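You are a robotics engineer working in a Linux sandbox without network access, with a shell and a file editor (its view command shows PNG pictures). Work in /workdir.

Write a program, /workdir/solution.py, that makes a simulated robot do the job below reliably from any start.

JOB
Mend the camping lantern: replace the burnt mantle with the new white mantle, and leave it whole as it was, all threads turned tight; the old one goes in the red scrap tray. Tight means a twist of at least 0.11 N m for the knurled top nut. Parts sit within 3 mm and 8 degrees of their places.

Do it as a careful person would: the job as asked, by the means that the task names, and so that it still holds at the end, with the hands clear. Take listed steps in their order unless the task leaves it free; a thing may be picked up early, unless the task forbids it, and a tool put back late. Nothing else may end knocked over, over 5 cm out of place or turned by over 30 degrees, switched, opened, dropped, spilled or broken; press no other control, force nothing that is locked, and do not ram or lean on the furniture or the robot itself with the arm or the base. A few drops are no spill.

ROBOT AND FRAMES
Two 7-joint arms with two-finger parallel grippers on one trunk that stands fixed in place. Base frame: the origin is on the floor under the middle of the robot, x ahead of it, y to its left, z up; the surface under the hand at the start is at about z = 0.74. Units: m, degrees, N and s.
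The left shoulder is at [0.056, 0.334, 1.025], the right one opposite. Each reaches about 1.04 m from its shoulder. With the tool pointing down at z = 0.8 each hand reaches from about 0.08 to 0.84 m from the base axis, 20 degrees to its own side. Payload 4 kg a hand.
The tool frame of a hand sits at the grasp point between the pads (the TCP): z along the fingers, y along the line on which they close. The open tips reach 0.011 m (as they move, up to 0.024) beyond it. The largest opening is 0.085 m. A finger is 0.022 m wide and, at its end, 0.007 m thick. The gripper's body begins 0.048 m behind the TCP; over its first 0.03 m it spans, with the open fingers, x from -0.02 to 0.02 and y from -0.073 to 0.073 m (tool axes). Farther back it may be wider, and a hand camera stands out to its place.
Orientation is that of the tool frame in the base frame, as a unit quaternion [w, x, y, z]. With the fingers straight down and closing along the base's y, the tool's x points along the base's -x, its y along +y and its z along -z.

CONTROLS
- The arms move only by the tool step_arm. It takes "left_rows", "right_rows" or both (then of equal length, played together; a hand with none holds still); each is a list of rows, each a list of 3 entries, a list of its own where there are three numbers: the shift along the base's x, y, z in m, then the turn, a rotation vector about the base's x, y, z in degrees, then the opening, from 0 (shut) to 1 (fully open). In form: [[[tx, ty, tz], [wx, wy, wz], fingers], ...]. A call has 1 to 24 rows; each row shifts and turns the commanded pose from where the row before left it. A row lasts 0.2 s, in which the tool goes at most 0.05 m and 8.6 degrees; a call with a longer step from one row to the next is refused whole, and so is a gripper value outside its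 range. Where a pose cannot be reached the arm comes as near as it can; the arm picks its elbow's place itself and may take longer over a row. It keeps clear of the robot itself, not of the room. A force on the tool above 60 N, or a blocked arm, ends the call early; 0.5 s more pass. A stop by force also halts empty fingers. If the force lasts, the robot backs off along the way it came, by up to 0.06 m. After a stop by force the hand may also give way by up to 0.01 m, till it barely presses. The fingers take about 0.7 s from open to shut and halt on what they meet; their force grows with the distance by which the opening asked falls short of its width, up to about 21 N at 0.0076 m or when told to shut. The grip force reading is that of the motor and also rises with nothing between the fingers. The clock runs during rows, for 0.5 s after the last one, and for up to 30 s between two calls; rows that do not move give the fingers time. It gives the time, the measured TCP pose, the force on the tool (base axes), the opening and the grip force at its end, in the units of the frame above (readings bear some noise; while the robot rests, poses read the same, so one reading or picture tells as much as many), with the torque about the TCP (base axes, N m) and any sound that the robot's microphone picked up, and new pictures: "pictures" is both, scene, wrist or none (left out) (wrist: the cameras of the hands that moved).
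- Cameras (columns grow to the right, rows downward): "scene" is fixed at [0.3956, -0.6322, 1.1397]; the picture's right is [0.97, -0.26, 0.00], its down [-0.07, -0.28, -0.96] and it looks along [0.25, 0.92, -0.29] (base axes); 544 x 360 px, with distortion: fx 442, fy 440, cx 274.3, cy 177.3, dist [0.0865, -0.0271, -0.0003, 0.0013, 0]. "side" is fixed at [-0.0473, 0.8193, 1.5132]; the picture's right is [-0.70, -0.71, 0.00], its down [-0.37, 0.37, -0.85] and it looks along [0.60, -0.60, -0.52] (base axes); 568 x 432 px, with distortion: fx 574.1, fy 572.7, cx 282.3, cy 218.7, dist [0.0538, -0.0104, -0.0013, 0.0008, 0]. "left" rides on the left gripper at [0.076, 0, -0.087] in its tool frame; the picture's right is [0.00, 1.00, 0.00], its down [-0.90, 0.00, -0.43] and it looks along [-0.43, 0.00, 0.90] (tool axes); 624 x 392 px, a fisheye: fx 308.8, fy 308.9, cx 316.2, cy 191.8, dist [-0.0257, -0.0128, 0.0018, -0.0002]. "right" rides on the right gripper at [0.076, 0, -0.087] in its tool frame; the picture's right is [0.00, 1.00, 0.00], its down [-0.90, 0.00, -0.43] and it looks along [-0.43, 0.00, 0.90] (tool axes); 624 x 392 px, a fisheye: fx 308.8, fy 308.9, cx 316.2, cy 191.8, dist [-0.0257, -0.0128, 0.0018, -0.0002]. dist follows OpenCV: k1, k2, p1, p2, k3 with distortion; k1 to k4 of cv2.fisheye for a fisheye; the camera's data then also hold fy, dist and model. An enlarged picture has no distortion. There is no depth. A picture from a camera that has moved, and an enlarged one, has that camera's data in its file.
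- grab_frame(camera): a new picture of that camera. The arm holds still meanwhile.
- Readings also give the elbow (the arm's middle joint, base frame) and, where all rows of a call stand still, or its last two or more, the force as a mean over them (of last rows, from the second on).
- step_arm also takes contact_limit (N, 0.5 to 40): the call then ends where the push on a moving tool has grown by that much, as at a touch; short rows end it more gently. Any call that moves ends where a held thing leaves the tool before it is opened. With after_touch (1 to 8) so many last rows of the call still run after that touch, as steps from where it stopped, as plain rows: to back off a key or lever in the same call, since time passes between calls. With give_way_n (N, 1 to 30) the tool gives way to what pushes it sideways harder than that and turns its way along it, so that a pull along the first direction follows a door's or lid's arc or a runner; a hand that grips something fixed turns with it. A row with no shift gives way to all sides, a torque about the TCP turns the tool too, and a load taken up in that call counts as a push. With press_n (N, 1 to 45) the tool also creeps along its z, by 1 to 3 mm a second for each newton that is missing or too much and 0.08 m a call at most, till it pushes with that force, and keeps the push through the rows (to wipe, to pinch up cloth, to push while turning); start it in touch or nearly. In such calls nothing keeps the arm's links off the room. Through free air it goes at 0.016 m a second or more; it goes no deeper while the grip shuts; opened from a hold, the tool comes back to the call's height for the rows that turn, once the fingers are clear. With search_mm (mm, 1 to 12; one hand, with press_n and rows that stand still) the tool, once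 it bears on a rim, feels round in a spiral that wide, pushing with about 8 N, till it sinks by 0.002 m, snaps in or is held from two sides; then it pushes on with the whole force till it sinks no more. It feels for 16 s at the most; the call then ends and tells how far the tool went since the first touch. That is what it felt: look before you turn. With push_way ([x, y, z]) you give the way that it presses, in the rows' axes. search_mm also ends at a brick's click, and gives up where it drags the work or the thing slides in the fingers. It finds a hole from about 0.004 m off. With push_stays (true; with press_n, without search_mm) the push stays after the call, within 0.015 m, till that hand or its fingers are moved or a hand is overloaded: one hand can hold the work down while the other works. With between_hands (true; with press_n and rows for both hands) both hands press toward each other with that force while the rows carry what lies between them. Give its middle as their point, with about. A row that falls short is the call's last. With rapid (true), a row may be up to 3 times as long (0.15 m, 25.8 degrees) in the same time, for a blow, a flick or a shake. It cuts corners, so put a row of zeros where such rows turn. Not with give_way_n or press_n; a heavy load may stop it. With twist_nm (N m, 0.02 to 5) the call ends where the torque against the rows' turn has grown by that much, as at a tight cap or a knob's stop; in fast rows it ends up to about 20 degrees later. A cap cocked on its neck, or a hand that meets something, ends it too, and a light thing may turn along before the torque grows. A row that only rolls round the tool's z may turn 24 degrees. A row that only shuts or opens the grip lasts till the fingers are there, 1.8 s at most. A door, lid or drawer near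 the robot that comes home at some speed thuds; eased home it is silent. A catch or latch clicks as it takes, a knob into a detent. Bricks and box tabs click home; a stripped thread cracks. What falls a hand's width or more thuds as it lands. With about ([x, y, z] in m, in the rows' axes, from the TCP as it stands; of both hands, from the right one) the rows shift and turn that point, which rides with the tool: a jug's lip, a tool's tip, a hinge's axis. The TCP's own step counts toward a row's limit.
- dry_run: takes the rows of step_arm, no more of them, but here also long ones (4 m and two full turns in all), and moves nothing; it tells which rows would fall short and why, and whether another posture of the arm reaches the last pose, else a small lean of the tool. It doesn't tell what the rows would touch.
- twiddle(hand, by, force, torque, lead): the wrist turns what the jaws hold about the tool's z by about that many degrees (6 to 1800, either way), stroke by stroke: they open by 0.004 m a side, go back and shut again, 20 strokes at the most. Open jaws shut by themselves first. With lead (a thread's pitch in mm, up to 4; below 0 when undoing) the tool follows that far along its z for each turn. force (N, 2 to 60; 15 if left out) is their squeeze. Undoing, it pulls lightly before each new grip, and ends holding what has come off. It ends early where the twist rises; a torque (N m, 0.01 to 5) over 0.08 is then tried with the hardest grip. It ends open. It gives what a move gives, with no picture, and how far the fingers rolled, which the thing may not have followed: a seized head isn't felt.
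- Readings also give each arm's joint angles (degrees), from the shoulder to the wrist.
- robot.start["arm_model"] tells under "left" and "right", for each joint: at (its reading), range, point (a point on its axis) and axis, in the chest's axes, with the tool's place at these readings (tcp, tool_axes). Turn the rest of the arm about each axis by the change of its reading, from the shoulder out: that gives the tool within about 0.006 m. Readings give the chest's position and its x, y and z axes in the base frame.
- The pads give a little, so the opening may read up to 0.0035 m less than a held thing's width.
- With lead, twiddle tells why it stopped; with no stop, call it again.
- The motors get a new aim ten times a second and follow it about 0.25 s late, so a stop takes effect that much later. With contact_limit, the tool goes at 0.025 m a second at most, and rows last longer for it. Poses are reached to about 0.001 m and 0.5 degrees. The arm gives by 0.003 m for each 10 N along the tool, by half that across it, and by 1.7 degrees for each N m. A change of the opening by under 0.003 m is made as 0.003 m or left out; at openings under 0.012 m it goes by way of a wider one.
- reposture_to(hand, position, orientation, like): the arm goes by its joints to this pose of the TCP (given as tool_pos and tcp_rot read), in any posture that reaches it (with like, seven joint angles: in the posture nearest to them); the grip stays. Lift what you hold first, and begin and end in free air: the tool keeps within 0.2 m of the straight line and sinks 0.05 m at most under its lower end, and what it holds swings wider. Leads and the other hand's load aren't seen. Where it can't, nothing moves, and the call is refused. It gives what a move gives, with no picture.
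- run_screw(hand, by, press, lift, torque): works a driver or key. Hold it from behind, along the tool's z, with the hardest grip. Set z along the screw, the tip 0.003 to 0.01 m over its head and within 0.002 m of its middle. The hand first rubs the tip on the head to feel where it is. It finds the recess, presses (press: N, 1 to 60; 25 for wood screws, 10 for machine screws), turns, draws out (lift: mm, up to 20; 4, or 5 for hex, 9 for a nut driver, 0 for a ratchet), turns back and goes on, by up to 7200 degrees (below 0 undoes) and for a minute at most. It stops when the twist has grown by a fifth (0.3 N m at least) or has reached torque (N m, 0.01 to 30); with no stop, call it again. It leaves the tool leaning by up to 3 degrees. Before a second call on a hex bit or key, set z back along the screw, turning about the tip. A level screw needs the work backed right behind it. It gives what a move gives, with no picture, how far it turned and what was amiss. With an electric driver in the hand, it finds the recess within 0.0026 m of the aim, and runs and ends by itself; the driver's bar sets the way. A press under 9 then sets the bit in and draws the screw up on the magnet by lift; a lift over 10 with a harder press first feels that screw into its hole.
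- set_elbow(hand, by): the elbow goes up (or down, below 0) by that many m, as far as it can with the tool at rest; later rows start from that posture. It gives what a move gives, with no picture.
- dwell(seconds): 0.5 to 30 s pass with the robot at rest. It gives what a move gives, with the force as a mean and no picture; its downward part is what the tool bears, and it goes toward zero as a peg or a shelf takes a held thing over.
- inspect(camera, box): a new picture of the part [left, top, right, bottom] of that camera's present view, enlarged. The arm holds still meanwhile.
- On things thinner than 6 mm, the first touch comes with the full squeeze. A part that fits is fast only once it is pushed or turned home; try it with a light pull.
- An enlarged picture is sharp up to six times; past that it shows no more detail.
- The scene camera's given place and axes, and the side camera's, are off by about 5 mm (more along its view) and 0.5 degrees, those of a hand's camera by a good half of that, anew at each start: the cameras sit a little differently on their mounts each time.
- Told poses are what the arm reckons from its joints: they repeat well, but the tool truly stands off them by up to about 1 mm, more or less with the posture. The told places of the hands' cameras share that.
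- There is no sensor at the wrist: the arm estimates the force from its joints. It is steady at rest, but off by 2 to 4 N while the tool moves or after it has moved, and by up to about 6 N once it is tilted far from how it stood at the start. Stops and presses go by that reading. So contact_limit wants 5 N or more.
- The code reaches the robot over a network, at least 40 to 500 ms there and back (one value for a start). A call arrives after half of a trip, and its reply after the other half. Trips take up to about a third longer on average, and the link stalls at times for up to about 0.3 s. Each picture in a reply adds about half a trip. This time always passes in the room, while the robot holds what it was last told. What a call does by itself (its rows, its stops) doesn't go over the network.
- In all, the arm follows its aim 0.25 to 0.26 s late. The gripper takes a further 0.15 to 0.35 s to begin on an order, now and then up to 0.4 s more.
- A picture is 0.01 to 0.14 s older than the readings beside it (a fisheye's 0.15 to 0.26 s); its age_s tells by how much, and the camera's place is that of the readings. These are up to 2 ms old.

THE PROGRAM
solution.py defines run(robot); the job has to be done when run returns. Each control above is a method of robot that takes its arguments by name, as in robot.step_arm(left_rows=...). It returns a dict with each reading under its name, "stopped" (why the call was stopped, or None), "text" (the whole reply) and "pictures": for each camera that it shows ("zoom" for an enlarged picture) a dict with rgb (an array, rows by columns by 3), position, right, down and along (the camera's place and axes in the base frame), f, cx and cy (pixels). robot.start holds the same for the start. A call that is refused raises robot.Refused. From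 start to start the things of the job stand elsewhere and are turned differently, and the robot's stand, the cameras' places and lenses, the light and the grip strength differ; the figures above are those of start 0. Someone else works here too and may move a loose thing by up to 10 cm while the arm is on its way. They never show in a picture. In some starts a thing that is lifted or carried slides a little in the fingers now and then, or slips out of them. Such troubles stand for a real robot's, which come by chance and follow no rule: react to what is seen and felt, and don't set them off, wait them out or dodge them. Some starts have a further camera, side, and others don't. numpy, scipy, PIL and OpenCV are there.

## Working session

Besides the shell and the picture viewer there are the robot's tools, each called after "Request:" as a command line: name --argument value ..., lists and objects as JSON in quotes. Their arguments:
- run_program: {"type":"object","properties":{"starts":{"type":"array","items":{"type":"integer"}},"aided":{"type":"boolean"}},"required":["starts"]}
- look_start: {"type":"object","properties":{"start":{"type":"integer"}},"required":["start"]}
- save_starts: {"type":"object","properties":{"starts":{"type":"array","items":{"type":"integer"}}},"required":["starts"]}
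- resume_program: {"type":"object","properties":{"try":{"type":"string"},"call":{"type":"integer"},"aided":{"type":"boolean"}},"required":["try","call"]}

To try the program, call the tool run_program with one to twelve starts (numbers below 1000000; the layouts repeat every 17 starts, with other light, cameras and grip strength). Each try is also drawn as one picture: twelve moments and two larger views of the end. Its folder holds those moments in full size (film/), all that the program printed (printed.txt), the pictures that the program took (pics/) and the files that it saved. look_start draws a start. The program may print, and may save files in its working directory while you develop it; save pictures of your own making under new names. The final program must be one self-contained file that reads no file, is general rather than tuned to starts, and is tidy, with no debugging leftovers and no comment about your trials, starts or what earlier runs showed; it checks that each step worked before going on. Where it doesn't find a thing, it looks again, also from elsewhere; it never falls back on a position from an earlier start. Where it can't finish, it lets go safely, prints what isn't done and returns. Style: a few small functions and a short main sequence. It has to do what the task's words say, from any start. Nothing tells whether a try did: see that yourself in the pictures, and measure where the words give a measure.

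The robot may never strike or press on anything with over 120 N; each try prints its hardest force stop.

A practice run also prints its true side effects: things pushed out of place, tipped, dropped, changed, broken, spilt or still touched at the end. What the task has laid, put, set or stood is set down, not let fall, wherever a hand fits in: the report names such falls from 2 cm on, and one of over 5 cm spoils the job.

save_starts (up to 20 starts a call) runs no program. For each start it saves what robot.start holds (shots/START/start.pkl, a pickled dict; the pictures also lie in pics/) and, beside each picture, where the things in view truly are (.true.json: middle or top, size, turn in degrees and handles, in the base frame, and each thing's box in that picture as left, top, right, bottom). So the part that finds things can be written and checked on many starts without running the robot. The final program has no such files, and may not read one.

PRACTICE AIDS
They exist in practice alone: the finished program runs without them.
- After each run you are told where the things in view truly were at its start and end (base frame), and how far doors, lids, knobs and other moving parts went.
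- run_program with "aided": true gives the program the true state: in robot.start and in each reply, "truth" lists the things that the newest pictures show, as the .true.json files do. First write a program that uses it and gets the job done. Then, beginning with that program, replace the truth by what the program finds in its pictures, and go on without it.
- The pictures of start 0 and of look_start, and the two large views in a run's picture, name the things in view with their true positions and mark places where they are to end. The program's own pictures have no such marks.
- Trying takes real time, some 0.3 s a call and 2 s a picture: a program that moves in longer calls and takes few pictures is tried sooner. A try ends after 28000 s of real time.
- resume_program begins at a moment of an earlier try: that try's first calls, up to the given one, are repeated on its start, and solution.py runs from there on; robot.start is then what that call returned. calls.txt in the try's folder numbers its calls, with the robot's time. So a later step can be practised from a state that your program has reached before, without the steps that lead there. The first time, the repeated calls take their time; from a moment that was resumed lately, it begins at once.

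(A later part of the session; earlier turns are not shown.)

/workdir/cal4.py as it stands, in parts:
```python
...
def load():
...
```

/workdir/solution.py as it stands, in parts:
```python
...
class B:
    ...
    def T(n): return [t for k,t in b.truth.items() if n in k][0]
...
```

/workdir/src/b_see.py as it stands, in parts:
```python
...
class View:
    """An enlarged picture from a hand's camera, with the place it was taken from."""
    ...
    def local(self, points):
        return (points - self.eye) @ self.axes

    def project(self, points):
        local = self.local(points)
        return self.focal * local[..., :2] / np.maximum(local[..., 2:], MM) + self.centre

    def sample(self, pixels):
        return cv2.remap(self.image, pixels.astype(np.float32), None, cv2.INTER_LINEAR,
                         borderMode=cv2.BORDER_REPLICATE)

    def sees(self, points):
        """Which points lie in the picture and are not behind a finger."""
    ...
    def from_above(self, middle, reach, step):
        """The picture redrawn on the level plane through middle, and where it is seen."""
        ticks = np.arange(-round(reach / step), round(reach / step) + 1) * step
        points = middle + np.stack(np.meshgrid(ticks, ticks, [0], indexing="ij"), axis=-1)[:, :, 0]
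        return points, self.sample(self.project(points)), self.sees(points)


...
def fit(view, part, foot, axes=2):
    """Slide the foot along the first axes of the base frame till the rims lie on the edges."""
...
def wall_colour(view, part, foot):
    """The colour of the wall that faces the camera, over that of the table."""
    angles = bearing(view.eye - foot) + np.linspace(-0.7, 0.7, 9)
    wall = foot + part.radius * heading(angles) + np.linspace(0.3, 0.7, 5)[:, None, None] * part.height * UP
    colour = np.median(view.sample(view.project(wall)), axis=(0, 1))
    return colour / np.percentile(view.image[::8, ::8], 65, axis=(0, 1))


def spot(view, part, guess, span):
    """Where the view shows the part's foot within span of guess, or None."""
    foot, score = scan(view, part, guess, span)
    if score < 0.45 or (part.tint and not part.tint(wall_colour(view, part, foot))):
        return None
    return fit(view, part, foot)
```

```bash
cd /workdir && cat > src/a_head.py <<'E'
"""Mend the camping lantern.

One hand takes the lantern apart, swaps the mantle and builds it up again; the
other holds the tank down while the top nut is turned. All the parts are round,
so the working hand's camera finds them by their rims.
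"""
from itertools import pairwise, product

import cv2
import numpy as np
from scipy.optimize import least_squares
from scipy.spatial.transform import Rotation as Rot

MM = 0.001
UP = np.array([0.0, 0.0, 1.0])
TABLE = 0.74
ROD_TOP = TABLE + 155 * MM
NUT_DOWN = TABLE + 149 * MM  # the nut's foot when it is screwed home
LOOKOUT = TABLE + 0.31  # above all that stands on the table
PINCH = 18 * MM * UP  # where the pads' ends pinch, in the tool frame
FULL_GAP = 85 * MM
TOUCH_FORCE = 6
TIGHT = 0.14  # N m
TRIES = 10


class Failure(Exception):
    """The job cannot go on."""


class Mishap(Failure):
    """A step did not work and may be tried again; missing has to be found first."""

    def __init__(self, text, missing=None):
        super().__init__(text)
        self.missing = missing


def unit(vectors):
    return vectors / np.linalg.norm(vectors, axis=-1, keepdims=True)


def apart(a, b):
    """The distance between points, seen from above."""
    return np.linalg.norm((a - b)[..., :2], axis=-1)


def bearing(vector):
    return np.arctan2(vector[1], vector[0])


def heading(angle):
    return np.stack([np.cos(angle), np.sin(angle), np.zeros_like(angle)], axis=-1)


def wrap(angle):
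    return (angle + np.pi) % (2 * np.pi) - np.pi


def at_height(point, z):
    return np.array([point[0], point[1], z])


def pointing_down(yaw=0, lean=0, roll=0):
    """The hand with its fingers down, then leant so that they point along yaw (degrees)."""
    return Rot.from_euler("ZYZ", [yaw, 180 - lean, roll], degrees=True)


E
python - <<'E'
s=open('/workdir/src/b_see.py').read()
s=s[:s.index('def spot(')]
s+='''def knob_bearing(views, foot):
    """The bearing of the black valve knob: the darkest place round the tank's shoulder."""
    angles = np.radians(np.arange(0, 360, 2))
    points = foot + 44 * MM * heading(angles) + 54 * MM * UP
    light = []
    for view in views:
        seen = view.sees(points) & (np.cos(angles - bearing(view.eye - foot)) > 0.3)
        light.append(np.where(seen, view.sample(view.project(points)[None])[0, :, 0], 255))
    dark = np.min(light, axis=0)
    return angles[sum(np.roll(dark, k) for k in range(-6, 7)).argmin()]


def calibrate(views, foot, mount):
    """The camera's mount and the hood's foot that best explain several views of the hood."""
    told = np.append(mount, foot[:2])
    doubt = np.array([3 * MM] * 3 + [0.004] * 3 + [1, 1])
    guess = told
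    for span in (20 * MM, 4 * MM):
        foot = at_height(guess[6:], foot[2])
        found = [(view, HOOD.spot(view, foot, span)) for view in views]
        found = [(view, view.local(fit(view, HOOD, place, axes=3))) for view, place in found if place is not None]
        if len(found) < len(views) - 1:
            raise Mishap("the hood is not seen from all sides", BASE)

        def misses(values):
            for view in views:
                view.place(values[:6])
            errors = [view.local(at_height(values[6:], foot[2])) - local for view, local in found]
            return np.append(np.ravel(errors) / (0.3 * MM), (values - told) / doubt)

        guess = least_squares(misses, guess, loss="soft_l1", x_scale=MM).x
        if np.percentile(abs(misses(guess)), 80) > 5:
            raise Mishap("the views of the hood disagree", BASE)
    return guess[:6], at_height(guess[6:], foot[2])


# The things of the job

class Part:
    """A round thing that stands upright; its sizes are given in mm.

    seat is the height of its foot in the lantern; grip and width tell how high
    above its foot it is pinched and how wide it is there. A rim is (radius,
    height, degrees seen to either side of the camera's bearing). tint tells from
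    its wall's colour whether it may be this part.
    """

    def __init__(self, name, radius, height, seat, grip, width, rims, tint=None):
        self.name, self.tint, self.foot = name, tint, None
        self.radius, self.height, self.seat = radius * MM, height * MM, TABLE + seat * MM
        self.grip, self.width = grip * MM, width * MM
        self.rims = np.array(rims) * [MM, MM, np.pi / 180]

    def spot(self, view, guess, span, least=0.45):
        """Where the view shows the foot within span of guess, or None."""
        foot, score = scan(view, self, guess, span)
        if score < least or (self.tint and not self.tint(wall_colour(view, self, foot))):
            return None
        return fit(view, self, foot)


class Tray:
    """The scrap tray: a crimson oblong, where the lantern is orange."""

    name, radius, height, floor, foot = "scrap tray", 75 * MM, 24 * MM, TABLE + 4 * MM, None

    def spot(self, view, guess, span):
        points, image, seen = view.from_above(guess + self.height / 2 * UP, span + 0.09, MM)
        red, green, blue = np.moveaxis(image, -1, 0)
        mask = seen & (red > 40) & (green < 0.5 * red) & (green - blue < 0.06 * red)
        for blob in cv2.findContours(mask.astype(np.uint8), cv2.RETR_EXTERNAL, cv2.CHAIN_APPROX_SIMPLE)[0]:
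            (column, row), sides, _ = cv2.minAreaRect(blob)
            short, long = sorted(sides)
            if 86 < short < 112 and 115 < long < 142 and cv2.contourArea(blob) > 0.86 * short * long:
                return at_height(points[round(row), round(column)], TABLE)
        return None


MANTLE_RIMS = [(12.3, 36, 180), (6.65, 35.9, 180)]
NUT = Part("top nut", 11, 16, 155, 7.7, 21.6, [(9, 14.4, 180), (11.2, 10.6, 180)], lambda rgb: rgb[0] > 1.8 * rgb[2])
HOOD = Part("hood", 42, 25, 124, 20.5, 30.5, [(41.9, 2, 180), (16, 24, 180)])
SHIELD = Part("heat shield", 28.5, 21, 110, 16.5, 17.2, [(28.3, 8.5, 180), (8.7, 20.8, 180)])
GLOBE = Part("globe", 28, 56, 60, 38, 55.2, [(27.7, 55, 180), (24.7, 55, 180)])
BURNT = Part("burnt mantle", 12.5, 36, 66, 30, 23.7, MANTLE_RIMS, lambda rgb: rgb.mean() < 0.45)
WHITE = Part("white mantle", 12.5, 36, 66, 30, 23.7, MANTLE_RIMS, lambda rgb: rgb.mean() > 0.45)
BASE = Part("lantern base", 52, 66, 0, 0, 0, [(31.9, 65.6, 50), (46, 34, 70), (52.7, 6, 50)])
RING = Part("globe's ring", 52, 66, 0, 0, 0, [(31.9, 65.6, 180), (28.8, 65, 180)])
TRAY = Tray()
PARTS = [BURNT, WHITE, GLOBE, SHIELD, HOOD, NUT]


def in_lantern(part):
    return part.foot is not None and apart(part.foot, BASE.foot) < 15 * MM


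'''
open('/workdir/src/b_see.py','w').write(s)
E
cat > src/c_arm.py <<'E'
# Moving

class Arm:
    """One arm. Its places are those of the pinch point between the pads' ends."""

    def __init__(self, robot, name):
        self.robot, self.name, self.side = robot, name, 1 if name == "left" else -1
        self.holds = None
        self.note(robot.start)
        self.gap = self.width
        model = robot.start["arm_model"][name]
        _, shoulder, _, elbow, _, wrist, _ = np.array(model["point"])
        self.shoulder = shoulder + robot.start["chest position"]
        self.reach = np.linalg.norm(elbow - shoulder) + np.linalg.norm(wrist - elbow) - 12 * MM
        self.hand_length = np.linalg.norm(model["tcp"] - wrist)
        self.lens = robot.start["pictures"][name]
        axes = Rot.from_matrix(np.transpose([self.lens[key] for key in ("right", "down", "along")]))
        self.mount = np.append(self.rot.inv().apply(self.lens["position"] - self.tcp),
                               (self.rot.inv() * axes).as_rotvec())

    def note(self, reply):
        self.tcp = np.array(reply[self.name + "_tool_pos"])
        self.rot = Rot.from_quat(reply[self.name + "_tcp_rot"], scalar_first=True)
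        self.pos = self.tcp + self.rot.apply(PINCH)
        self.width = reply[self.name + "_grip_width"]
        self.last_joint = np.radians(reply[self.name + "_joint angles"][6])

    def play(self, rows, **options):
        """Run rows; returns why they were stopped, or None."""
        for start in range(0, len(rows), 24):
            reply = self.robot.step_arm(**{self.name + "_rows": rows[start:start + 24]}, pictures="none", **options)
            self.note(reply)
            if self.holds and "left the tool" in (reply["stopped"] or ""):
                part, self.holds = self.holds, None
                part.foot = at_height(self.pos, TABLE)
                raise Mishap(f"the {part.name} slipped out of the fingers", part)
            if reply["stopped"]:
                return reply["stopped"]
        return None

    def still(self, count):
        return [[[0, 0, 0], [0, 0, 0], min(1, self.gap / FULL_GAP)]] * count

    def rows_to(self, pos, rot, step):
        """Rows to a pose; the hand rolls the way round that its last joint has room for."""
        change = self.rot.inv() * rot
        roll = wrap(2 * np.arctan2(*change.as_quat()[2:]))
        swing = (change * Rot.from_rotvec(-roll * UP)).as_rotvec()
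        if abs(self.last_joint + self.side * roll) > np.radians(190) and abs(roll) > 0.1:
            roll -= np.copysign(2 * np.pi, roll)
        shift = pos - rot.apply(PINCH) - self.tcp
        count = int(max(np.linalg.norm(shift) / step, np.hypot(np.linalg.norm(swing), roll) / np.radians(8))) + 1
        turns = [self.rot * Rot.from_rotvec(share * swing) * Rot.from_rotvec(share * roll * UP)
                 for share in np.linspace(0, 1, count + 1)]
        return [[list(shift / count), list((after * before.inv()).as_rotvec(degrees=True)), self.still(1)[0][2]]
                for before, after in pairwise(turns)]

    def move(self, pos, rot=None, step=0.035):
        rot = self.rot if rot is None else rot
        stopped = self.play(self.rows_to(pos, rot, step) + self.still(1))
        if stopped or np.linalg.norm(self.pos - pos) > 8 * MM:
            raise Mishap(f"the {self.name} hand did not get there: {stopped or 'out of reach'}")

    def settle(self, pos, rot):
        """Move, and correct till the hand is very near to the place."""
        for _ in range(6):
            self.move(pos, rot)
            if apart(self.pos, pos) < 0.35 * MM:
                return

    def feel(self, pos, rot, step=2 * MM):
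        """Move slowly to a place; tells whether the hand met something on the way."""
        return bool(self.play(self.rows_to(pos, rot, step), contact_limit=TOUCH_FORCE))

    def travel(self, pos, rot):
        """Go up over the lantern, across, and down."""
        height = travel_height(self.holds)
        if apart(self.pos, pos) > 0.02 or (rot * self.rot.inv()).magnitude() > 0.1:
            if self.pos[2] < height - 3 * MM:
                self.move(at_height(self.pos, height), step=0.02)
            if pos[2] < height - 3 * MM:
                self.move(at_height(pos, height), rot)
        self.move(pos, rot)

    def set_gap(self, gap):
        self.gap = gap
        self.play(self.still(3))

    def rest(self):
        if self.pos[2] < travel_height(None):
            self.move(at_height(self.pos, travel_height(None)), step=0.02)
        self.move(np.array([0.33, 0.36 * self.side, LOOKOUT + 0.03]), pointing_down())

    def overreach(self, pos, rot):
        wrist = pos - rot.apply(PINCH + self.hand_length * UP)
        return np.linalg.norm(wrist - self.shoulder) - self.reach

    def nearest(self, pos, rot):
        """The place at that height nearest to pos that the hand reaches."""
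        while self.overreach(pos, rot) > 0:
            pos = pos + 5 * MM * unit(at_height(self.shoulder - pos, 0))
        return pos

    def look(self, point, radius):
        """An enlarged view of the ball round a point."""
        axes = self.rot * Rot.from_rotvec(self.mount[3:])
        ray = axes.inv().apply(point - self.tcp - self.rot.apply(self.mount[:3]))
        off_axis = np.arctan2(np.hypot(*ray[:2]), ray[2])
        middle = self.lens["f"] * off_axis * unit(ray[:2]) + [self.lens["cx"], self.lens["cy"]]
        half = min(self.lens["f"] * radius / np.linalg.norm(ray), 140)
        middle = np.clip(middle, half, np.array(self.lens["rgb"].shape[1::-1]) - half)
        box = [int(edge) for edge in (*(middle - half), *(middle + half))]
        picture = self.robot.inspect(camera=self.name, box=box)["pictures"]["zoom"]
        return View(picture, self.tcp, self.rot, self.width, self.mount)


def travel_height(part):
    """How high the hand has to be to pass over the lantern, empty or with a part."""
    return ROD_TOP + 10 * MM + max(part.grip if part else 0, 16 * MM)


def pinch_on(part, foot, rot):
    """Where to pinch a part that stands at foot; higher by the dip of a leaning pad's corner."""
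    return foot + (part.grip + 11 * MM * abs(rot.as_matrix()[2, 0])) * UP


def clearance(part, foot, rot):
    """How far the hand that takes a part keeps from the other things."""
    reach = part.width / 2 / MM
    balls = np.array([[80, 0, -102, 24], [62, 28, -152, 24], [62, -28, -152, 24], [-50, 0, -100, 26], [0, 0, -105, 45],
                      [0, 32 + reach, -55, 22], [0, -32 - reach, -55, 22], [0, 14 + reach, 10, 12],
                      [0, -14 - reach, 10, 12]]) * MM
    middles = pinch_on(part, foot, rot) + rot.apply(balls[:, :3] - PINCH)
    posts = [(thing.foot, thing.radius, thing.foot[2] + thing.height)
             for thing in (*PARTS, BASE, TRAY) if thing is not part and thing.foot is not None]
    posts.append((BASE.foot, 3 * MM, ROD_TOP))
    return min((np.maximum(apart(middles, place) - radius, middles[:, 2] - top) - balls[:, 3]).min()
               for place, radius, top in posts if apart(place, foot) > 15 * MM)


def choose_turn(arm, part, *goals):
    """The least leaning and turned hand that takes the part and its goals without touching anything."""
    def cost(turn):
        yaw, lean = turn
        rot = pointing_down(arm.side * yaw, lean)
        feet = (part.foot, *goals)
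        beyond = max(arm.overreach(at_height(foot, travel_height(part) + 6 * MM), rot) for foot in feet)
        squeeze = 15 * MM - min(clearance(part, foot, rot) for foot in feet)
        return abs(lean) + yaw / 8 + 4000 * max(beyond, 0) + 2000 * max(squeeze, 0)

    turns = [*product(range(0, 91, 15), range(0, 36, 5)), *product(range(105, 211, 15), range(0, -26, -5))]
    yaw, lean = min(turns, key=cost)
    return pointing_down(arm.side * yaw, lean)


def free_spot(arm, part):
    """A place on the robot's side of the lantern with room round it for the hand."""
    spots = np.array([BASE.foot + [dx, dy, 0] for dx, dy in product(np.arange(-0.34, -0.02, 0.02),
                                                                    np.arange(-0.34, 0.35, 0.02))])
    room = [(BASE, 0.15), (TRAY, 0.17), (WHITE, 0.18)] + [(other, 0.12) for other in PARTS]
    lack = sum(np.maximum(need - apart(spots, thing.foot), 0)
               for thing, need in room if thing is not part and thing.foot is not None)
    lack += np.maximum(apart(spots, arm.shoulder) - 0.64, 0) + np.maximum(0.4 - spots[:, 0], 0)
    return spots[(apart(spots, BASE.foot) + 20 * lack).argmin()]


E
cat > src/d_job.py <<'E'
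# Finding

def search(arm, thing, around):
    """Look for a thing at the height of around, from one high place after another."""
    rot = pointing_down()
    arm.set_gap(FULL_GAP)
    for dx, dy in ((0, 0), (0, 0.13), (0, -0.13), (-0.1, 0), (0.08, 0.26), (0.08, -0.26), (0.1, 0)):
        lookout = arm.nearest(at_height(around + [dx - 0.1, dy, 0], LOOKOUT), rot)
        for ahead, aside in product((0.1, 0.24, -0.06), (0, -0.18, 0.18)):
            if np.linalg.norm(arm.pos - lookout) > 5 * MM:
                arm.travel(lookout, rot)
            tile = at_height(lookout + [ahead, aside, 0], around[2])
            guess = thing.spot(arm.look(tile, 0.15), tile, 0.11)
            if guess is None:
                continue
            # A picture of the thing on the leaflet does not keep its place when seen from elsewhere.
            step_aside = np.array([0.02, np.copysign(0.07, guess[1] - lookout[1]), 0])
            arm.travel(arm.nearest(at_height(guess + [-0.08, 0, 0] + step_aside, LOOKOUT), rot), rot)
            foot = thing.spot(arm.look(guess + thing.height * UP, thing.radius + 0.03), guess, 8 * MM)
            if foot is not None and apart(foot, guess) < 12 * MM:
                return foot
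    raise Failure(f"the {thing.name} is nowhere to be seen")


def sight(arm, thing, span=20 * MM, **options):
    """Measure anew where a thing stands that is in view."""
    view = arm.look(thing.foot + thing.height / 2 * UP, thing.radius + span + 12 * MM)
    foot = thing.spot(view, thing.foot, span, **options)
    if foot is None:
        raise Mishap(f"the {thing.name} is not where it was", thing)
    thing.foot = foot


def place_lantern(foot):
    for part in filter(in_lantern, PARTS):
        part.foot = at_height(foot, part.foot[2])
    BASE.foot = at_height(foot, TABLE)


def find_again(arm, thing):
    """Find the lantern by its uppermost wide part, then the thing, in it or on the table."""
    top = next((part for part in (HOOD, SHIELD) if in_lantern(part) and part is not thing), RING)
    if thing is not TRAY:
        place_lantern(search(arm, top, at_height(BASE.foot, top.seat)))
    if thing in PARTS:
        seat = at_height(BASE.foot, thing.seat)
        if thing.spot(arm.look(seat, thing.radius + 0.03), seat, 5 * MM) is not None:
            thing.foot = seat
            return
    if thing is not BASE:
        thing.foot = search(arm, thing, at_height(thing.foot, TABLE))


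def circle_lantern(arm, yaws, height):
    """Views of the lantern with the hand turned above it."""
    views = []
    for yaw in yaws:
        rot = pointing_down(arm.side * yaw)
        arm.travel(arm.nearest(at_height(BASE.foot, height), rot), rot)
        views.append(arm.look(BASE.foot + 0.095 * UP, 0.075))
    return views


def survey(robot):
    """Find the things of the job; returns the arm that reaches them best, and the other one."""
    left, right = Arm(robot, "left"), Arm(robot, "right")
    right.rest()
    middle = np.array([0.6, 0.05, TABLE])
    BASE.foot = at_height(search(left, HOOD, at_height(middle, HOOD.seat)), TABLE)
    for part in (BURNT, GLOBE, SHIELD, HOOD, NUT):
        part.foot = at_height(BASE.foot, NUT_DOWN if part is NUT else part.seat)
    WHITE.foot, TRAY.foot = search(left, WHITE, BASE.foot), search(left, TRAY, BASE.foot)

    def stretch(arm):
        return max(apart(arm.shoulder, thing.foot) + extra for thing, extra in ((BASE, 0.14), (WHITE, 0), (TRAY, 0)))

    arm, helper = sorted((left, right), key=stretch)
    helper.rest()
    return arm, helper


def learn_camera(arm):
    """Work out how the hand's camera really sits on its mount."""
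    arm.set_gap(FULL_GAP)
    views = circle_lantern(arm, (0, 120, 240), ROD_TOP + 0.115)
    views += circle_lantern(arm, (240, 180, 120, 60, 0), travel_height(None))
    arm.mount, foot = calibrate(views, HOOD.foot, arm.mount)
    place_lantern(foot)


# Handling

def take(arm, part, *goals):
    """Pinch a part so that the hand can bring it to the goals; returns the hand's turn."""
    rot = choose_turn(arm, part, *goals)
    arm.set_gap(part.width + 22 * MM)
    for _ in range(3):
        expected = part.foot
        above = travel_height(None) if in_lantern(part) else expected[2] + part.height + 25 * MM
        arm.travel(at_height(expected, above), rot)
        sight(arm, part)
        if apart(part.foot, expected) < 3 * MM:
            break
    if in_lantern(part):
        sight(arm, BASE, 5 * MM)
    pinch = pinch_on(part, part.foot, rot)
    arm.move(at_height(pinch, above), rot)
    if arm.feel(pinch, rot, step=5 * MM):
        raise Mishap(f"the hand met something on its way to the {part.name}", part)
    sight(arm, part, 4 * MM, least=0.25)
    if apart(arm.pos, part.foot) > 0.7 * MM:
        arm.settle(pinch_on(part, part.foot, rot), rot)
    arm.set_gap(0)
    note_hold(arm, part)
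    return rot


def note_hold(arm, part):
    """Check that the fingers hold the part, and measure how it sits in them."""
    if abs(arm.width - part.width) > 3.5 * MM:
        raise Mishap(f"the fingers did not get the {part.name}", part)
    arm.holds = part
    part.foot = fit(arm.look(part.foot + part.height / 2 * UP, part.radius + 15 * MM), part, part.foot)
    arm.hang = arm.rot.inv().apply(part.foot - arm.pos)


def held_foot(arm):
    return arm.pos + arm.rot.apply(arm.hang)


def lower(arm, foot, rot, slow_from):
    """Lower the held part onto a place till it rests; returns by how much it stayed too high."""
    pos = foot - rot.apply(arm.hang)
    arm.travel(pos + slow_from * UP, rot)
    arm.feel(pos - 8 * MM * UP, rot)
    return held_foot(arm)[2] - foot[2]


def let_go(arm, z):
    """Open the fingers, rise, and see that the part stands at height z."""
    part, arm.holds = arm.holds, None
    part.foot = at_height(held_foot(arm), z)
    arm.set_gap(part.width + 22 * MM)
    above = travel_height(None) if in_lantern(part) else z + part.height + 25 * MM
    arm.move(at_height(arm.pos, above), step=0.015)
    sight(arm, part, 10 * MM)


def set_down(arm, foot, rot):
    part = arm.holds
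    if lower(arm, foot, rot, 15 * MM) > 6 * MM:
        raise Mishap(f"something is in the way under the {part.name}", TRAY)
    let_go(arm, foot[2])


def lay_aside(arm, part):
    goal = free_spot(arm, part)
    set_down(arm, goal, take(arm, part, goal))


def scrap(arm, part):
    """Stand a part in the tray."""
    TRAY.foot = search(arm, TRAY, TRAY.foot)
    goal = at_height(TRAY.foot, TRAY.floor)
    set_down(arm, goal, take(arm, part, goal))
    TRAY.foot = search(arm, TRAY, TRAY.foot)
    if apart(part.foot, TRAY.foot) > 30 * MM:
        raise Mishap(f"the {part.name} is not in the tray")


def check_hold(arm):
    """See that the held part has not slid in the fingers."""
    part, expected = arm.holds, held_foot(arm)
    foot = part.spot(arm.look(expected + part.height / 2 * UP, part.radius + 15 * MM), expected, 4 * MM, least=0.25)
    if foot is None or apart(foot, expected) > 0.8 * MM:
        raise Mishap(f"the {part.name} slid in the fingers")
    arm.hang = arm.rot.inv().apply(foot - arm.pos)


def mount(arm, part):
    """Lower a part over the rod onto its seat."""
    if in_lantern(part):
        return
    rot = take(arm, part, BASE.foot)
    for attempt in range(7):
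        arm.travel(at_height(BASE.foot, travel_height(part)), rot)
        check_hold(arm)
        sight(arm, BASE, 8 * MM, least=0.35)
        seat = at_height(BASE.foot, part.seat) + (attempt > 1) * 0.8 * MM * heading(attempt * 0.8 * np.pi)
        pos = seat - rot.apply(arm.hang)
        arm.settle(pos + (ROD_TOP + 4 * MM - part.seat) * UP, rot)
        met = part.seat < ROD_TOP - 0.05 and arm.feel(pos + 12 * MM * UP, rot, step=3 * MM)
        if not met:
            arm.feel(pos - 5 * MM * UP, rot)
        if held_foot(arm)[2] < part.seat + 2 * MM:
            let_go(arm, part.seat)
            if apart(part.foot, BASE.foot) > 3 * MM:
                raise Mishap(f"the {part.name} does not sit in its place", part)
            return
        arm.move(at_height(arm.pos, travel_height(part)), rot, step=0.01)
    raise Mishap(f"the {part.name} does not go down onto its seat")


# The top nut

def hold_tank(arm, helper):
    """Press the helper's fingertips on the tank, clear of the valve knob and the filler cap."""
    arm.set_gap(FULL_GAP)
    views = circle_lantern(arm, (0, 120, 240), travel_height(None) + 8 * MM)
    knob = knob_bearing(views, BASE.foot)
    ways = helper.side * np.radians(np.arange(70, 181, 5))
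    room = np.minimum(abs(wrap(ways - knob)), abs(wrap(ways - knob - np.pi / 2)))
    way = ways[(np.minimum(room, 0.9) - 0.08 * abs(abs(ways) - 2.2)).argmax()]
    arm.move(at_height(arm.pos, travel_height(None) + 8 * MM), pointing_down(arm.side * 120))
    rot = pointing_down(np.degrees(way) + 180, 50, -90 * helper.side)
    pos = BASE.foot + 41.5 * MM * heading(way) + 45 * MM * UP
    helper.gap = 0
    helper.move(pos + 7 * MM * UP - rot.apply(0.1 * UP), rot)
    helper.at_tank = True
    helper.move(pos + 7 * MM * UP - rot.apply(0.02 * UP), rot, step=0.02)
    if helper.feel(pos + 7 * MM * UP, rot, step=5 * MM) or not helper.feel(pos - 6 * MM * UP, rot):
        raise Mishap("the helping hand did not come to rest on the tank", BASE)
    helper.play(helper.still(5), press_n=15, push_way=[0, 0, -1], push_stays=True)


def leave_tank(helper):
    if helper.at_tank:
        helper.move(helper.pos + 8 * MM * UP, step=4 * MM)
        helper.move(helper.pos - helper.rot.apply(0.1 * UP), step=0.02)
        helper.at_tank = False
        helper.move(np.array([0.33, 0.36 * helper.side, LOOKOUT + 0.03]), pointing_down())


def measure_nut(arm):
    """The nut's place and height, where two lines of sight to it cross."""
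    normal, product_sum = np.zeros((3, 3)), np.zeros(3)
    top = 13 * MM * UP
    for yaw in (170, 90):
        arm.move(at_height(NUT.foot, travel_height(None)), pointing_down(arm.side * yaw))
        view = arm.look(NUT.foot + top, 25 * MM)
        foot = NUT.spot(view, NUT.foot, 7 * MM, least=0.35)
        if foot is None:
            raise Mishap("the top nut is not on the rod", NUT)
        ray = unit(foot + top - view.eye)
        across = np.eye(3) - np.outer(ray, ray)
        normal, product_sum = normal + across, product_sum + across @ view.eye
    NUT.foot = np.linalg.solve(normal, product_sum) - top


def turn_nut(arm, by, **limits):
    """Turn the nut by that many degrees; returns why that ended early, or nothing."""
    rot = pointing_down(arm.side * 90)
    arm.settle(pinch_on(NUT, at_height(NUT.foot, np.clip(NUT.foot[2], NUT_DOWN, ROD_TOP)), rot), rot)
    reply = arm.robot.twiddle(hand=arm.name, by=by, lead=np.sign(by), force=30, **limits)
    arm.note(reply)
    arm.gap = arm.width
    return reply["stopped"] or ""


def remove_nut(arm, helper):
    """Unscrew the nut and stand it on the table."""
    if not in_lantern(NUT):
        return lay_aside(arm, NUT)
    hold_tank(arm, helper)
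    for _ in range(8):
        arm.set_gap(NUT.width + 15 * MM)
        measure_nut(arm)
        if "come off" in turn_nut(arm, -900):
            break
    else:
        raise Mishap("the top nut does not come off")
    arm.gap, arm.holds = 0, NUT
    arm.hang = arm.rot.inv().apply(-NUT.grip * UP)
    arm.move(arm.pos + 10 * MM * UP, step=5 * MM)
    leave_tank(helper)
    return set_down(arm, free_spot(arm, NUT), pointing_down())


def fit_nut(arm, helper):
    """Stand the nut on the rod and screw it down tight."""
    mount(arm, NUT)
    hold_tank(arm, helper)
    ended = ""
    for _ in range(8):
        arm.set_gap(NUT.width + 15 * MM)
        measure_nut(arm)
        if "torque asked" in ended and NUT.foot[2] < NUT_DOWN + 1.5 * MM:
            leave_tank(helper)
            return
        ended = turn_nut(arm, 900, torque=TIGHT)
    raise Failure("the top nut is not shown to be tight")


# The job

def tidy_up(arm, helper):
    """After a mishap: the helper stands back and the working hand becomes free."""
    leave_tank(helper)
    if arm.holds:
        rot = arm.rot
        set_down(arm, free_spot(arm, arm.holds), rot)
    arm.set_gap(max(arm.gap, arm.width + 15 * MM))


def persist(arm, helper, step, *args):
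    """Do a step; after a mishap put things in order and do it again."""
    mishap = None
    for _ in range(TRIES):
        try:
            if mishap:
                tidy_up(arm, helper)
                if mishap.missing:
                    find_again(arm, mishap.missing)
            return step(arm, *args)
        except Mishap as latest:
            print(f"Trying again: {latest}.")
            mishap = latest
    raise Failure(str(mishap))


def run(robot):
    arm, helper = survey(robot)
    helper.at_tank = False
    try:
        persist(arm, helper, learn_camera)
        persist(arm, helper, remove_nut, helper)
        for part in (HOOD, SHIELD, GLOBE):
            persist(arm, helper, lay_aside, part)
        persist(arm, helper, scrap, BURNT)
        for part in (WHITE, GLOBE, SHIELD, HOOD):
            persist(arm, helper, mount, part)
        persist(arm, helper, fit_nut, helper)
        print("The lantern is mended.")
    except Failure as failure:
        print(f"Not finished: {failure}.")
        tidy_up(arm, helper)
    arm.rest()
E
cat > src/z_dev.py <<'E'


# ---- development harness ----
import pickle as _pk, traceback as _tb, builtins as _bi
np.set_printoptions(precision=1, suppress=True, linewidth=200)
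_LOG = open('log.txt', 'w'); _T = {}; _S = {'t': 0, 'n': 0}; _REC = []
def _log(*a):
    _LOG.write('%4d %6.1f ' % (_S['n'], _S['t']) + ' '.join(str(x) for x in a) + '\n'); _LOG.flush()
def print(*a):
    _log('PRINT', *a); _bi.print('%.0f' % _S['t'], *a)
_KEY = {'top nut': 'nut', 'hood': 'hood', 'heat shield': 'shield', 'globe': 'globe', 'burnt mantle': 'burnt', 'white mantle': 'white', 'lantern base': 'base', "globe's ring": 'base', 'scrap tray': 'tray'}
def _tr(name):
    for k, t in _T.items():
        if _KEY[name] in k: return t
def _ts(name):
    t = _tr(name)
    return '' if t is None else 'T(%.0f %.0f %.0f t%d y%d)' % (t['centre'][0] * 1e3, t['centre'][1] * 1e3, t['foot_top_z'][0] * 1e3, t['tilt'], t['yaw'])
class _Robot:
    def __init__(s, r): s._r = r; s.start = r.start; s.Refused = r.Refused; s._up(r.start)
    def _up(s, r):
        _S['t'] = r.get('time', _S['t'])
        for t in r.get('truth') or []:
            if 'centre' in t: _T[t['name']] = t
    def __getattr__(s, n):
        f = getattr(s._r, n)
        def g(**k):
            _S['n'] += 1
            r = f(**k); s._up(r)
            extra = [l for l in r['text'].split('\n') if any(w in l for w in ('thud', 'crack', 'click', 'out of reach', 'fell short', 'itself'))]
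            h = 'left' if 'left_rows' in k or k.get('hand') == 'left' else 'right'
            if n == 'twiddle': _log('TWIDDLE', k, np.array(r[h + '_tool_pos']) * 1e3, r[h + '_ft_force'], [l for l in r['text'].split('\n') if not l.startswith(('left_', 'right_', 'chest', 'time', 'truth'))], _ts('top nut'), _ts('lantern base'))
            elif r.get('stopped') or extra: _log('  stop', h, np.array(r[h + '_tool_pos']) * 1e3, r[h + '_ft_force'], (r.get('stopped') or '')[:50], [e[:160] for e in extra] or '')
            return r
        return g
_scan0 = scan
def scan(view, part, guess, span):
    f, sc = _scan0(view, part, guess, span); _S['sc'] = sc; return f, sc
def _wrap_spot(cls):
    f0 = cls.spot
    def spot(self, view, guess, span, **k):
        _S['sc'] = 0; f = f0(self, view, guess, span, **k); t = _tr(self.name)
        e = '' if f is None or t is None else 'err %s' % ((f[:2] - t['centre'][:2]) * 1e3)
        if f is not None or span < 0.1 or _S['sc'] > 0.35:
            _log('  spot', self.name, 'span %.0f sc %.2f' % (span * 1e3, _S['sc']), None if f is None else f * 1e3, '' if f is None else 'd %s' % ((f - guess)[:2] * 1e3), e, _ts(self.name))
        return f
    cls.spot = spot
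_wrap_spot(Part); _wrap_spot(Tray)
_v0 = View.__init__
def _v(self, picture, tool_pos, tool_rot, gap, mount):
    _v0(self, picture, tool_pos, tool_rot, gap, mount)
    _REC.append(dict(n=_S['n'], jpg=cv2.imencode('.jpg', picture['rgb'], [1, 95])[1], f=picture['f'], cx=picture['cx'], cy=picture['cy'], pos=tool_pos, quat=tool_rot.as_quat(), gap=gap, mount=mount.copy(), truth=dict(_T), ctx=_S.get('ctx')))
View.__init__ = _v
def _trace(name):
    f0 = globals()[name]
    def f(*a, **k):
        d = name + ' ' + ' '.join(x.name for x in a if isinstance(x, (Part, Tray))); _S['ctx'] = d
        if name in _PRE: _log(d)
        r = f0(*a, **k)
        if name == 'choose_turn': _log('  turn', np.round(r.as_euler('ZYZ', degrees=True)) if abs(r.as_matrix()[2, 2]) < .999 else 'yaw %.0f' % np.degrees(bearing(r.apply([-1, 0, 0]))))
        if name == 'knob_bearing': _log('  knob %.0f' % np.degrees(wrap(r)), 'true %s' % (_tr('lantern base') and np.degrees(wrap(np.radians(_tr('lantern base')['yaw'] - 90))).round()))
        if name == 'calibrate': _log('  mount', (r[0] - a[2])[:3] * 1e3, np.degrees((r[0] - a[2])[3:]).round(2), r[1] * 1e3, _ts('hood'))
        if name == 'measure_nut': _log('  nut', NUT.foot * 1e3, _ts('top nut'))
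        if name in ('note_hold', 'check_hold'): _log('  ' + name, a[0].hang * 1e3, 'w %.1f' % (a[0].width * 1e3))
        return r
    globals()[name] = f
_PRE = ('search', 'take', 'mount', 'set_down', 'let_go', 'hold_tank', 'leave_tank', 'find_again', 'learn_camera', 'scrap')
for _n in _PRE + ('choose_turn', 'knob_bearing', 'calibrate', 'measure_nut', 'note_hold', 'check_hold'): _trace(_n)
_run0 = run
def run(robot):
    try: _run0(_Robot(robot))
    except Exception:
        _log(_tb.format_exc()); _bi.print(_tb.format_exc()[-400:])
    _log('END', *[_KEY[n] + _ts(n) for n in _KEY if 'ring' not in n])
    _pk.dump(_REC, open('rec.pkl', 'wb'))
E
cat > mk.sh <<'E'
#!/bin/sh
cd /workdir
cat src/a_head.py src/b_see.py src/c_arm.py src/d_job.py > core.py
if [ "$1" = final ]; then cp core.py solution.py; else cat core.py src/z_dev.py > solution.py; fi
python -c "import ast;ast.parse(open('solution.py').read())"
E
chmod +x mk.sh && ./mk.sh && python - <<'E'
import sys; sys.path.insert(0,'/workdir')
from core import *
import pickle
print(pointing_down().as_quat(), pointing_down(30,20).as_matrix().round(2))
class R: start=pickle.load(open('/workdir/shots/0/start.pkl','rb'))
a=Arm(R,'left'); print(a.mount,a.shoulder,a.reach,a.hand_length)
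print(a.rows_to(a.pos+[0,0,0.01],pointing_down(20),0.03))
E
```

```text
[0.000000e+00 1.000000e+00 0.000000e+00 6.123234e-17] [[-0.81 -0.5   0.3 ]
 [-0.47  0.87  0.17]
 [-0.34  0.   -0.94]]
[ 7.58270473e-02 -3.27047346e-04 -8.65526541e-02 -3.46293755e-01
 -3.50182784e-01  1.54153643e+00] [0.0565 0.3342 1.0248] 0.7232519958145954 0.3095001292406838
[[[np.float64(1.1999976000043322e-05), np.float64(1.1999976000043322e-05), np.float64(0.003333357333285362)], [np.float64(-0.049265150455043184), np.float64(0.02704296280140156), np.float64(6.666648394871021)], 1], [[np.float64(1.1999976000043322e-05), np.float64(1.1999976000043322e-05), np.float64(0.003333357333285362)], [np.float64(-0.044820716874923484), np.float64(0.03148739638152146), np.float64(6.666660246700047)], 1], [[np.float64(1.1999976000043322e-05), np.float64(1.1999976000043322e-05), np.float64(0.003333357333285362)], [np.float64(-0.04037627736889187), np.float64(0.03593183588755319), np.float64(6.666666172617194)], 1]]
```

Request:
run_program --starts '[0,8,13]' --aided true

```text
start 0: the program ran to its end; ended at 562 s after 261 calls; force stops 0; side effects: none; picture: runs/011_start0/film.png
truly, at the start (base frame, m): lantern base middle [0.604, 0.16, 0.818], turned -125.0 degrees; white mantle middle [0.527, -0.077, 0.758], turned 105.0 degrees; lantern globe middle [0.604, 0.16, 0.828], turned -125.0 degrees; heat shield middle [0.604, 0.16, 0.86], turned -125.0 degrees; lantern hood middle [0.604, 0.16, 0.876], turned -125.0 degrees; knurled top nut middle [0.604, 0.16, 0.897], turned -125.0 degrees; burnt mantle middle [0.604, 0.16, 0.824], turned -125.0 degrees; red scrap tray top [0.69, -0.07, 0.744], turned -90.0 degrees; red scrap tray middle [0.69, -0.07, 0.752],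 turned -90.0 degrees
truly, at the end (base frame, m): lantern base middle [0.605, 0.16, 0.818], turned -125.0 degrees; white mantle middle [0.527, -0.077, 0.758], turned 105.0 degrees; lantern globe middle [0.504, -0.04, 0.768], turned -129.0 degrees; heat shield middle [0.424, 0.059, 0.75], turned -125.0 degrees; lantern hood middle [0.445, 0.219, 0.752], turned -124.0 degrees; knurled top nut middle [0.545, 0.3, 0.748], turned -125.0 degrees; burnt mantle middle [0.605, 0.16, 0.824], turned -125.0 degrees; red scrap tray top [0.69, -0.07, 0.744], turned -90.0 degrees
89 Trying again: the helping hand did not come to rest on the tank.
131 Trying again: the helping hand did not come to rest on the tank.
383 Trying again: the right hand did not get there: out of reach.
494 Trying again: the left hand did not get there: out of reach.
494 Trying again: the left hand did not get there: out of reach.
524 Trying again: the left hand did not get there: out of reach.
528 Trying again: the left hand did not get there: out of reach.
532 Trying again: the left hand did not get there: out of reach.
536 Trying again: the left hand did not get there: out of reach.
540 Trying again: the left hand did not get there: out of reach.
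543 Trying again: the left hand did not get there: out of reach.
546 Trying again: the left hand did not get there: out of reach.
550 Trying again: the left hand did not get there: out of reach.
553 Trying again: the left hand did not get there: out of reach.
557 Trying again: the left hand did not get there: out of reach.
557 Not finished: the left hand did not get there: out of reach.

start 8: the program ran to its end; ended at 736 s after 405 calls; force stops 0; side effects: none; picture: runs/011_start8/film.png
truly, at the start (base frame, m): lantern base middle [0.605, -0.112, 0.818], turned -82.0 degrees; white mantle middle [0.565, -0.218, 0.758], turned -66.0 degrees; lantern globe middle [0.605, -0.112, 0.828], turned -82.0 degrees; heat shield middle [0.605, -0.112, 0.86], turned -82.0 degrees; lantern hood middle [0.605, -0.112, 0.876], turned -82.0 degrees; knurled top nut middle [0.605, -0.112, 0.897], turned -82.0 degrees; burnt mantle middle [0.605, -0.112, 0.824], turned -82.0 degrees; red scrap tray top [0.74, -0.22, 0.744], turned -90.0 degrees
truly, at the end (base frame, m): lantern base middle [0.605, -0.112, 0.818], turned -82.0 degrees; white mantle middle [0.565, -0.218, 0.758], turned -66.0 degrees; lantern globe middle [0.407, -0.311, 0.768], turned -75.0 degrees; heat shield middle [0.445, 0.068, 0.75], turned -54.0 degrees; lantern hood middle [0.565, 0.047, 0.752], turned -82.0 degrees; knurled top nut middle [0.465, -0.052, 0.748], turned -90.0 degrees; burnt mantle middle [0.742, -0.222, 0.762], turned -76.0 degrees; red scrap tray top [0.74, -0.22, 0.744], turned -90.0 degrees
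306 Trying again: the left hand did not get there: out of reach.
389 Trying again: the heat shield slipped out of the fingers.
489 Trying again: the burnt mantle is not where it was.
516 Trying again: the burnt mantle is not where it was.
542 Trying again: the burnt mantle is not where it was.
569 Trying again: the burnt mantle is not where it was.
596 Trying again: the burnt mantle is not where it was.
622 Trying again: the burnt mantle is not where it was.
649 Trying again: the burnt mantle is not where it was.
675 Trying again: the burnt mantle is not where it was.
702 Trying again: the burnt mantle is not where it was.
727 Trying again: the burnt mantle is not where it was.
727 Not finished: the burnt mantle is not where it was.

start 13: the program ran to its end; ended at 768 s after 414 calls; force stops 0; side effects: none; picture: runs/011_start13/film.png
truly, at the start (base frame, m): lantern base middle [0.736, 0.213, 0.818], turned -88.0 degrees; white mantle middle [0.656, 0.317, 0.758], turned -113.0 degrees; lantern globe middle [0.736, 0.213, 0.828], turned -88.0 degrees; heat shield middle [0.736, 0.213, 0.86], turned -88.0 degrees; lantern hood middle [0.736, 0.213, 0.876], turned -88.0 degrees; knurled top nut middle [0.736, 0.213, 0.897], turned -88.0 degrees; burnt mantle middle [0.736, 0.213, 0.824], turned -88.0 degrees; red scrap tray top [0.69, -0.07, 0.744], turned -90.0 degrees; red scrap tray middle [0.69, -0.07, 0.752], turned -90.0 degrees
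truly, at the end (base frame, m): lantern base middle [0.737, 0.213, 0.818], turned -88.0 degrees; white mantle middle [0.656, 0.317, 0.758], turned -113.0 degrees; lantern globe middle [0.477, 0.312, 0.768], turned -88.0 degrees; heat shield middle [0.496, 0.071, 0.75], turned -89.0 degrees; lantern hood middle [0.517, 0.191, 0.752], turned -89.0 degrees; knurled top nut middle [0.616, 0.112, 0.748], turned -100.0 degrees; burnt mantle middle [0.691, -0.07, 0.762], turned -88.0 degrees; red scrap tray top [0.69, -0.07, 0.744], turned -90.0 degrees
330 Trying again: the right hand did not get there: out of reach.
508 Trying again: the burnt mantle is not where it was.
535 Trying again: the burnt mantle is not where it was.
562 Trying again: the burnt mantle is not where it was.
590 Trying again: the burnt mantle is not where it was.
618 Trying again: the burnt mantle is not where it was.
646 Trying again: the burnt mantle is not where it was.
673 Trying again: the burnt mantle is not where it was.
701 Trying again: the burnt mantle is not where it was.
729 Trying again: the burnt mantle is not where it was.
758 Trying again: the burnt mantle is not where it was.
758 Not finished: the burnt mantle is not where it was.
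```

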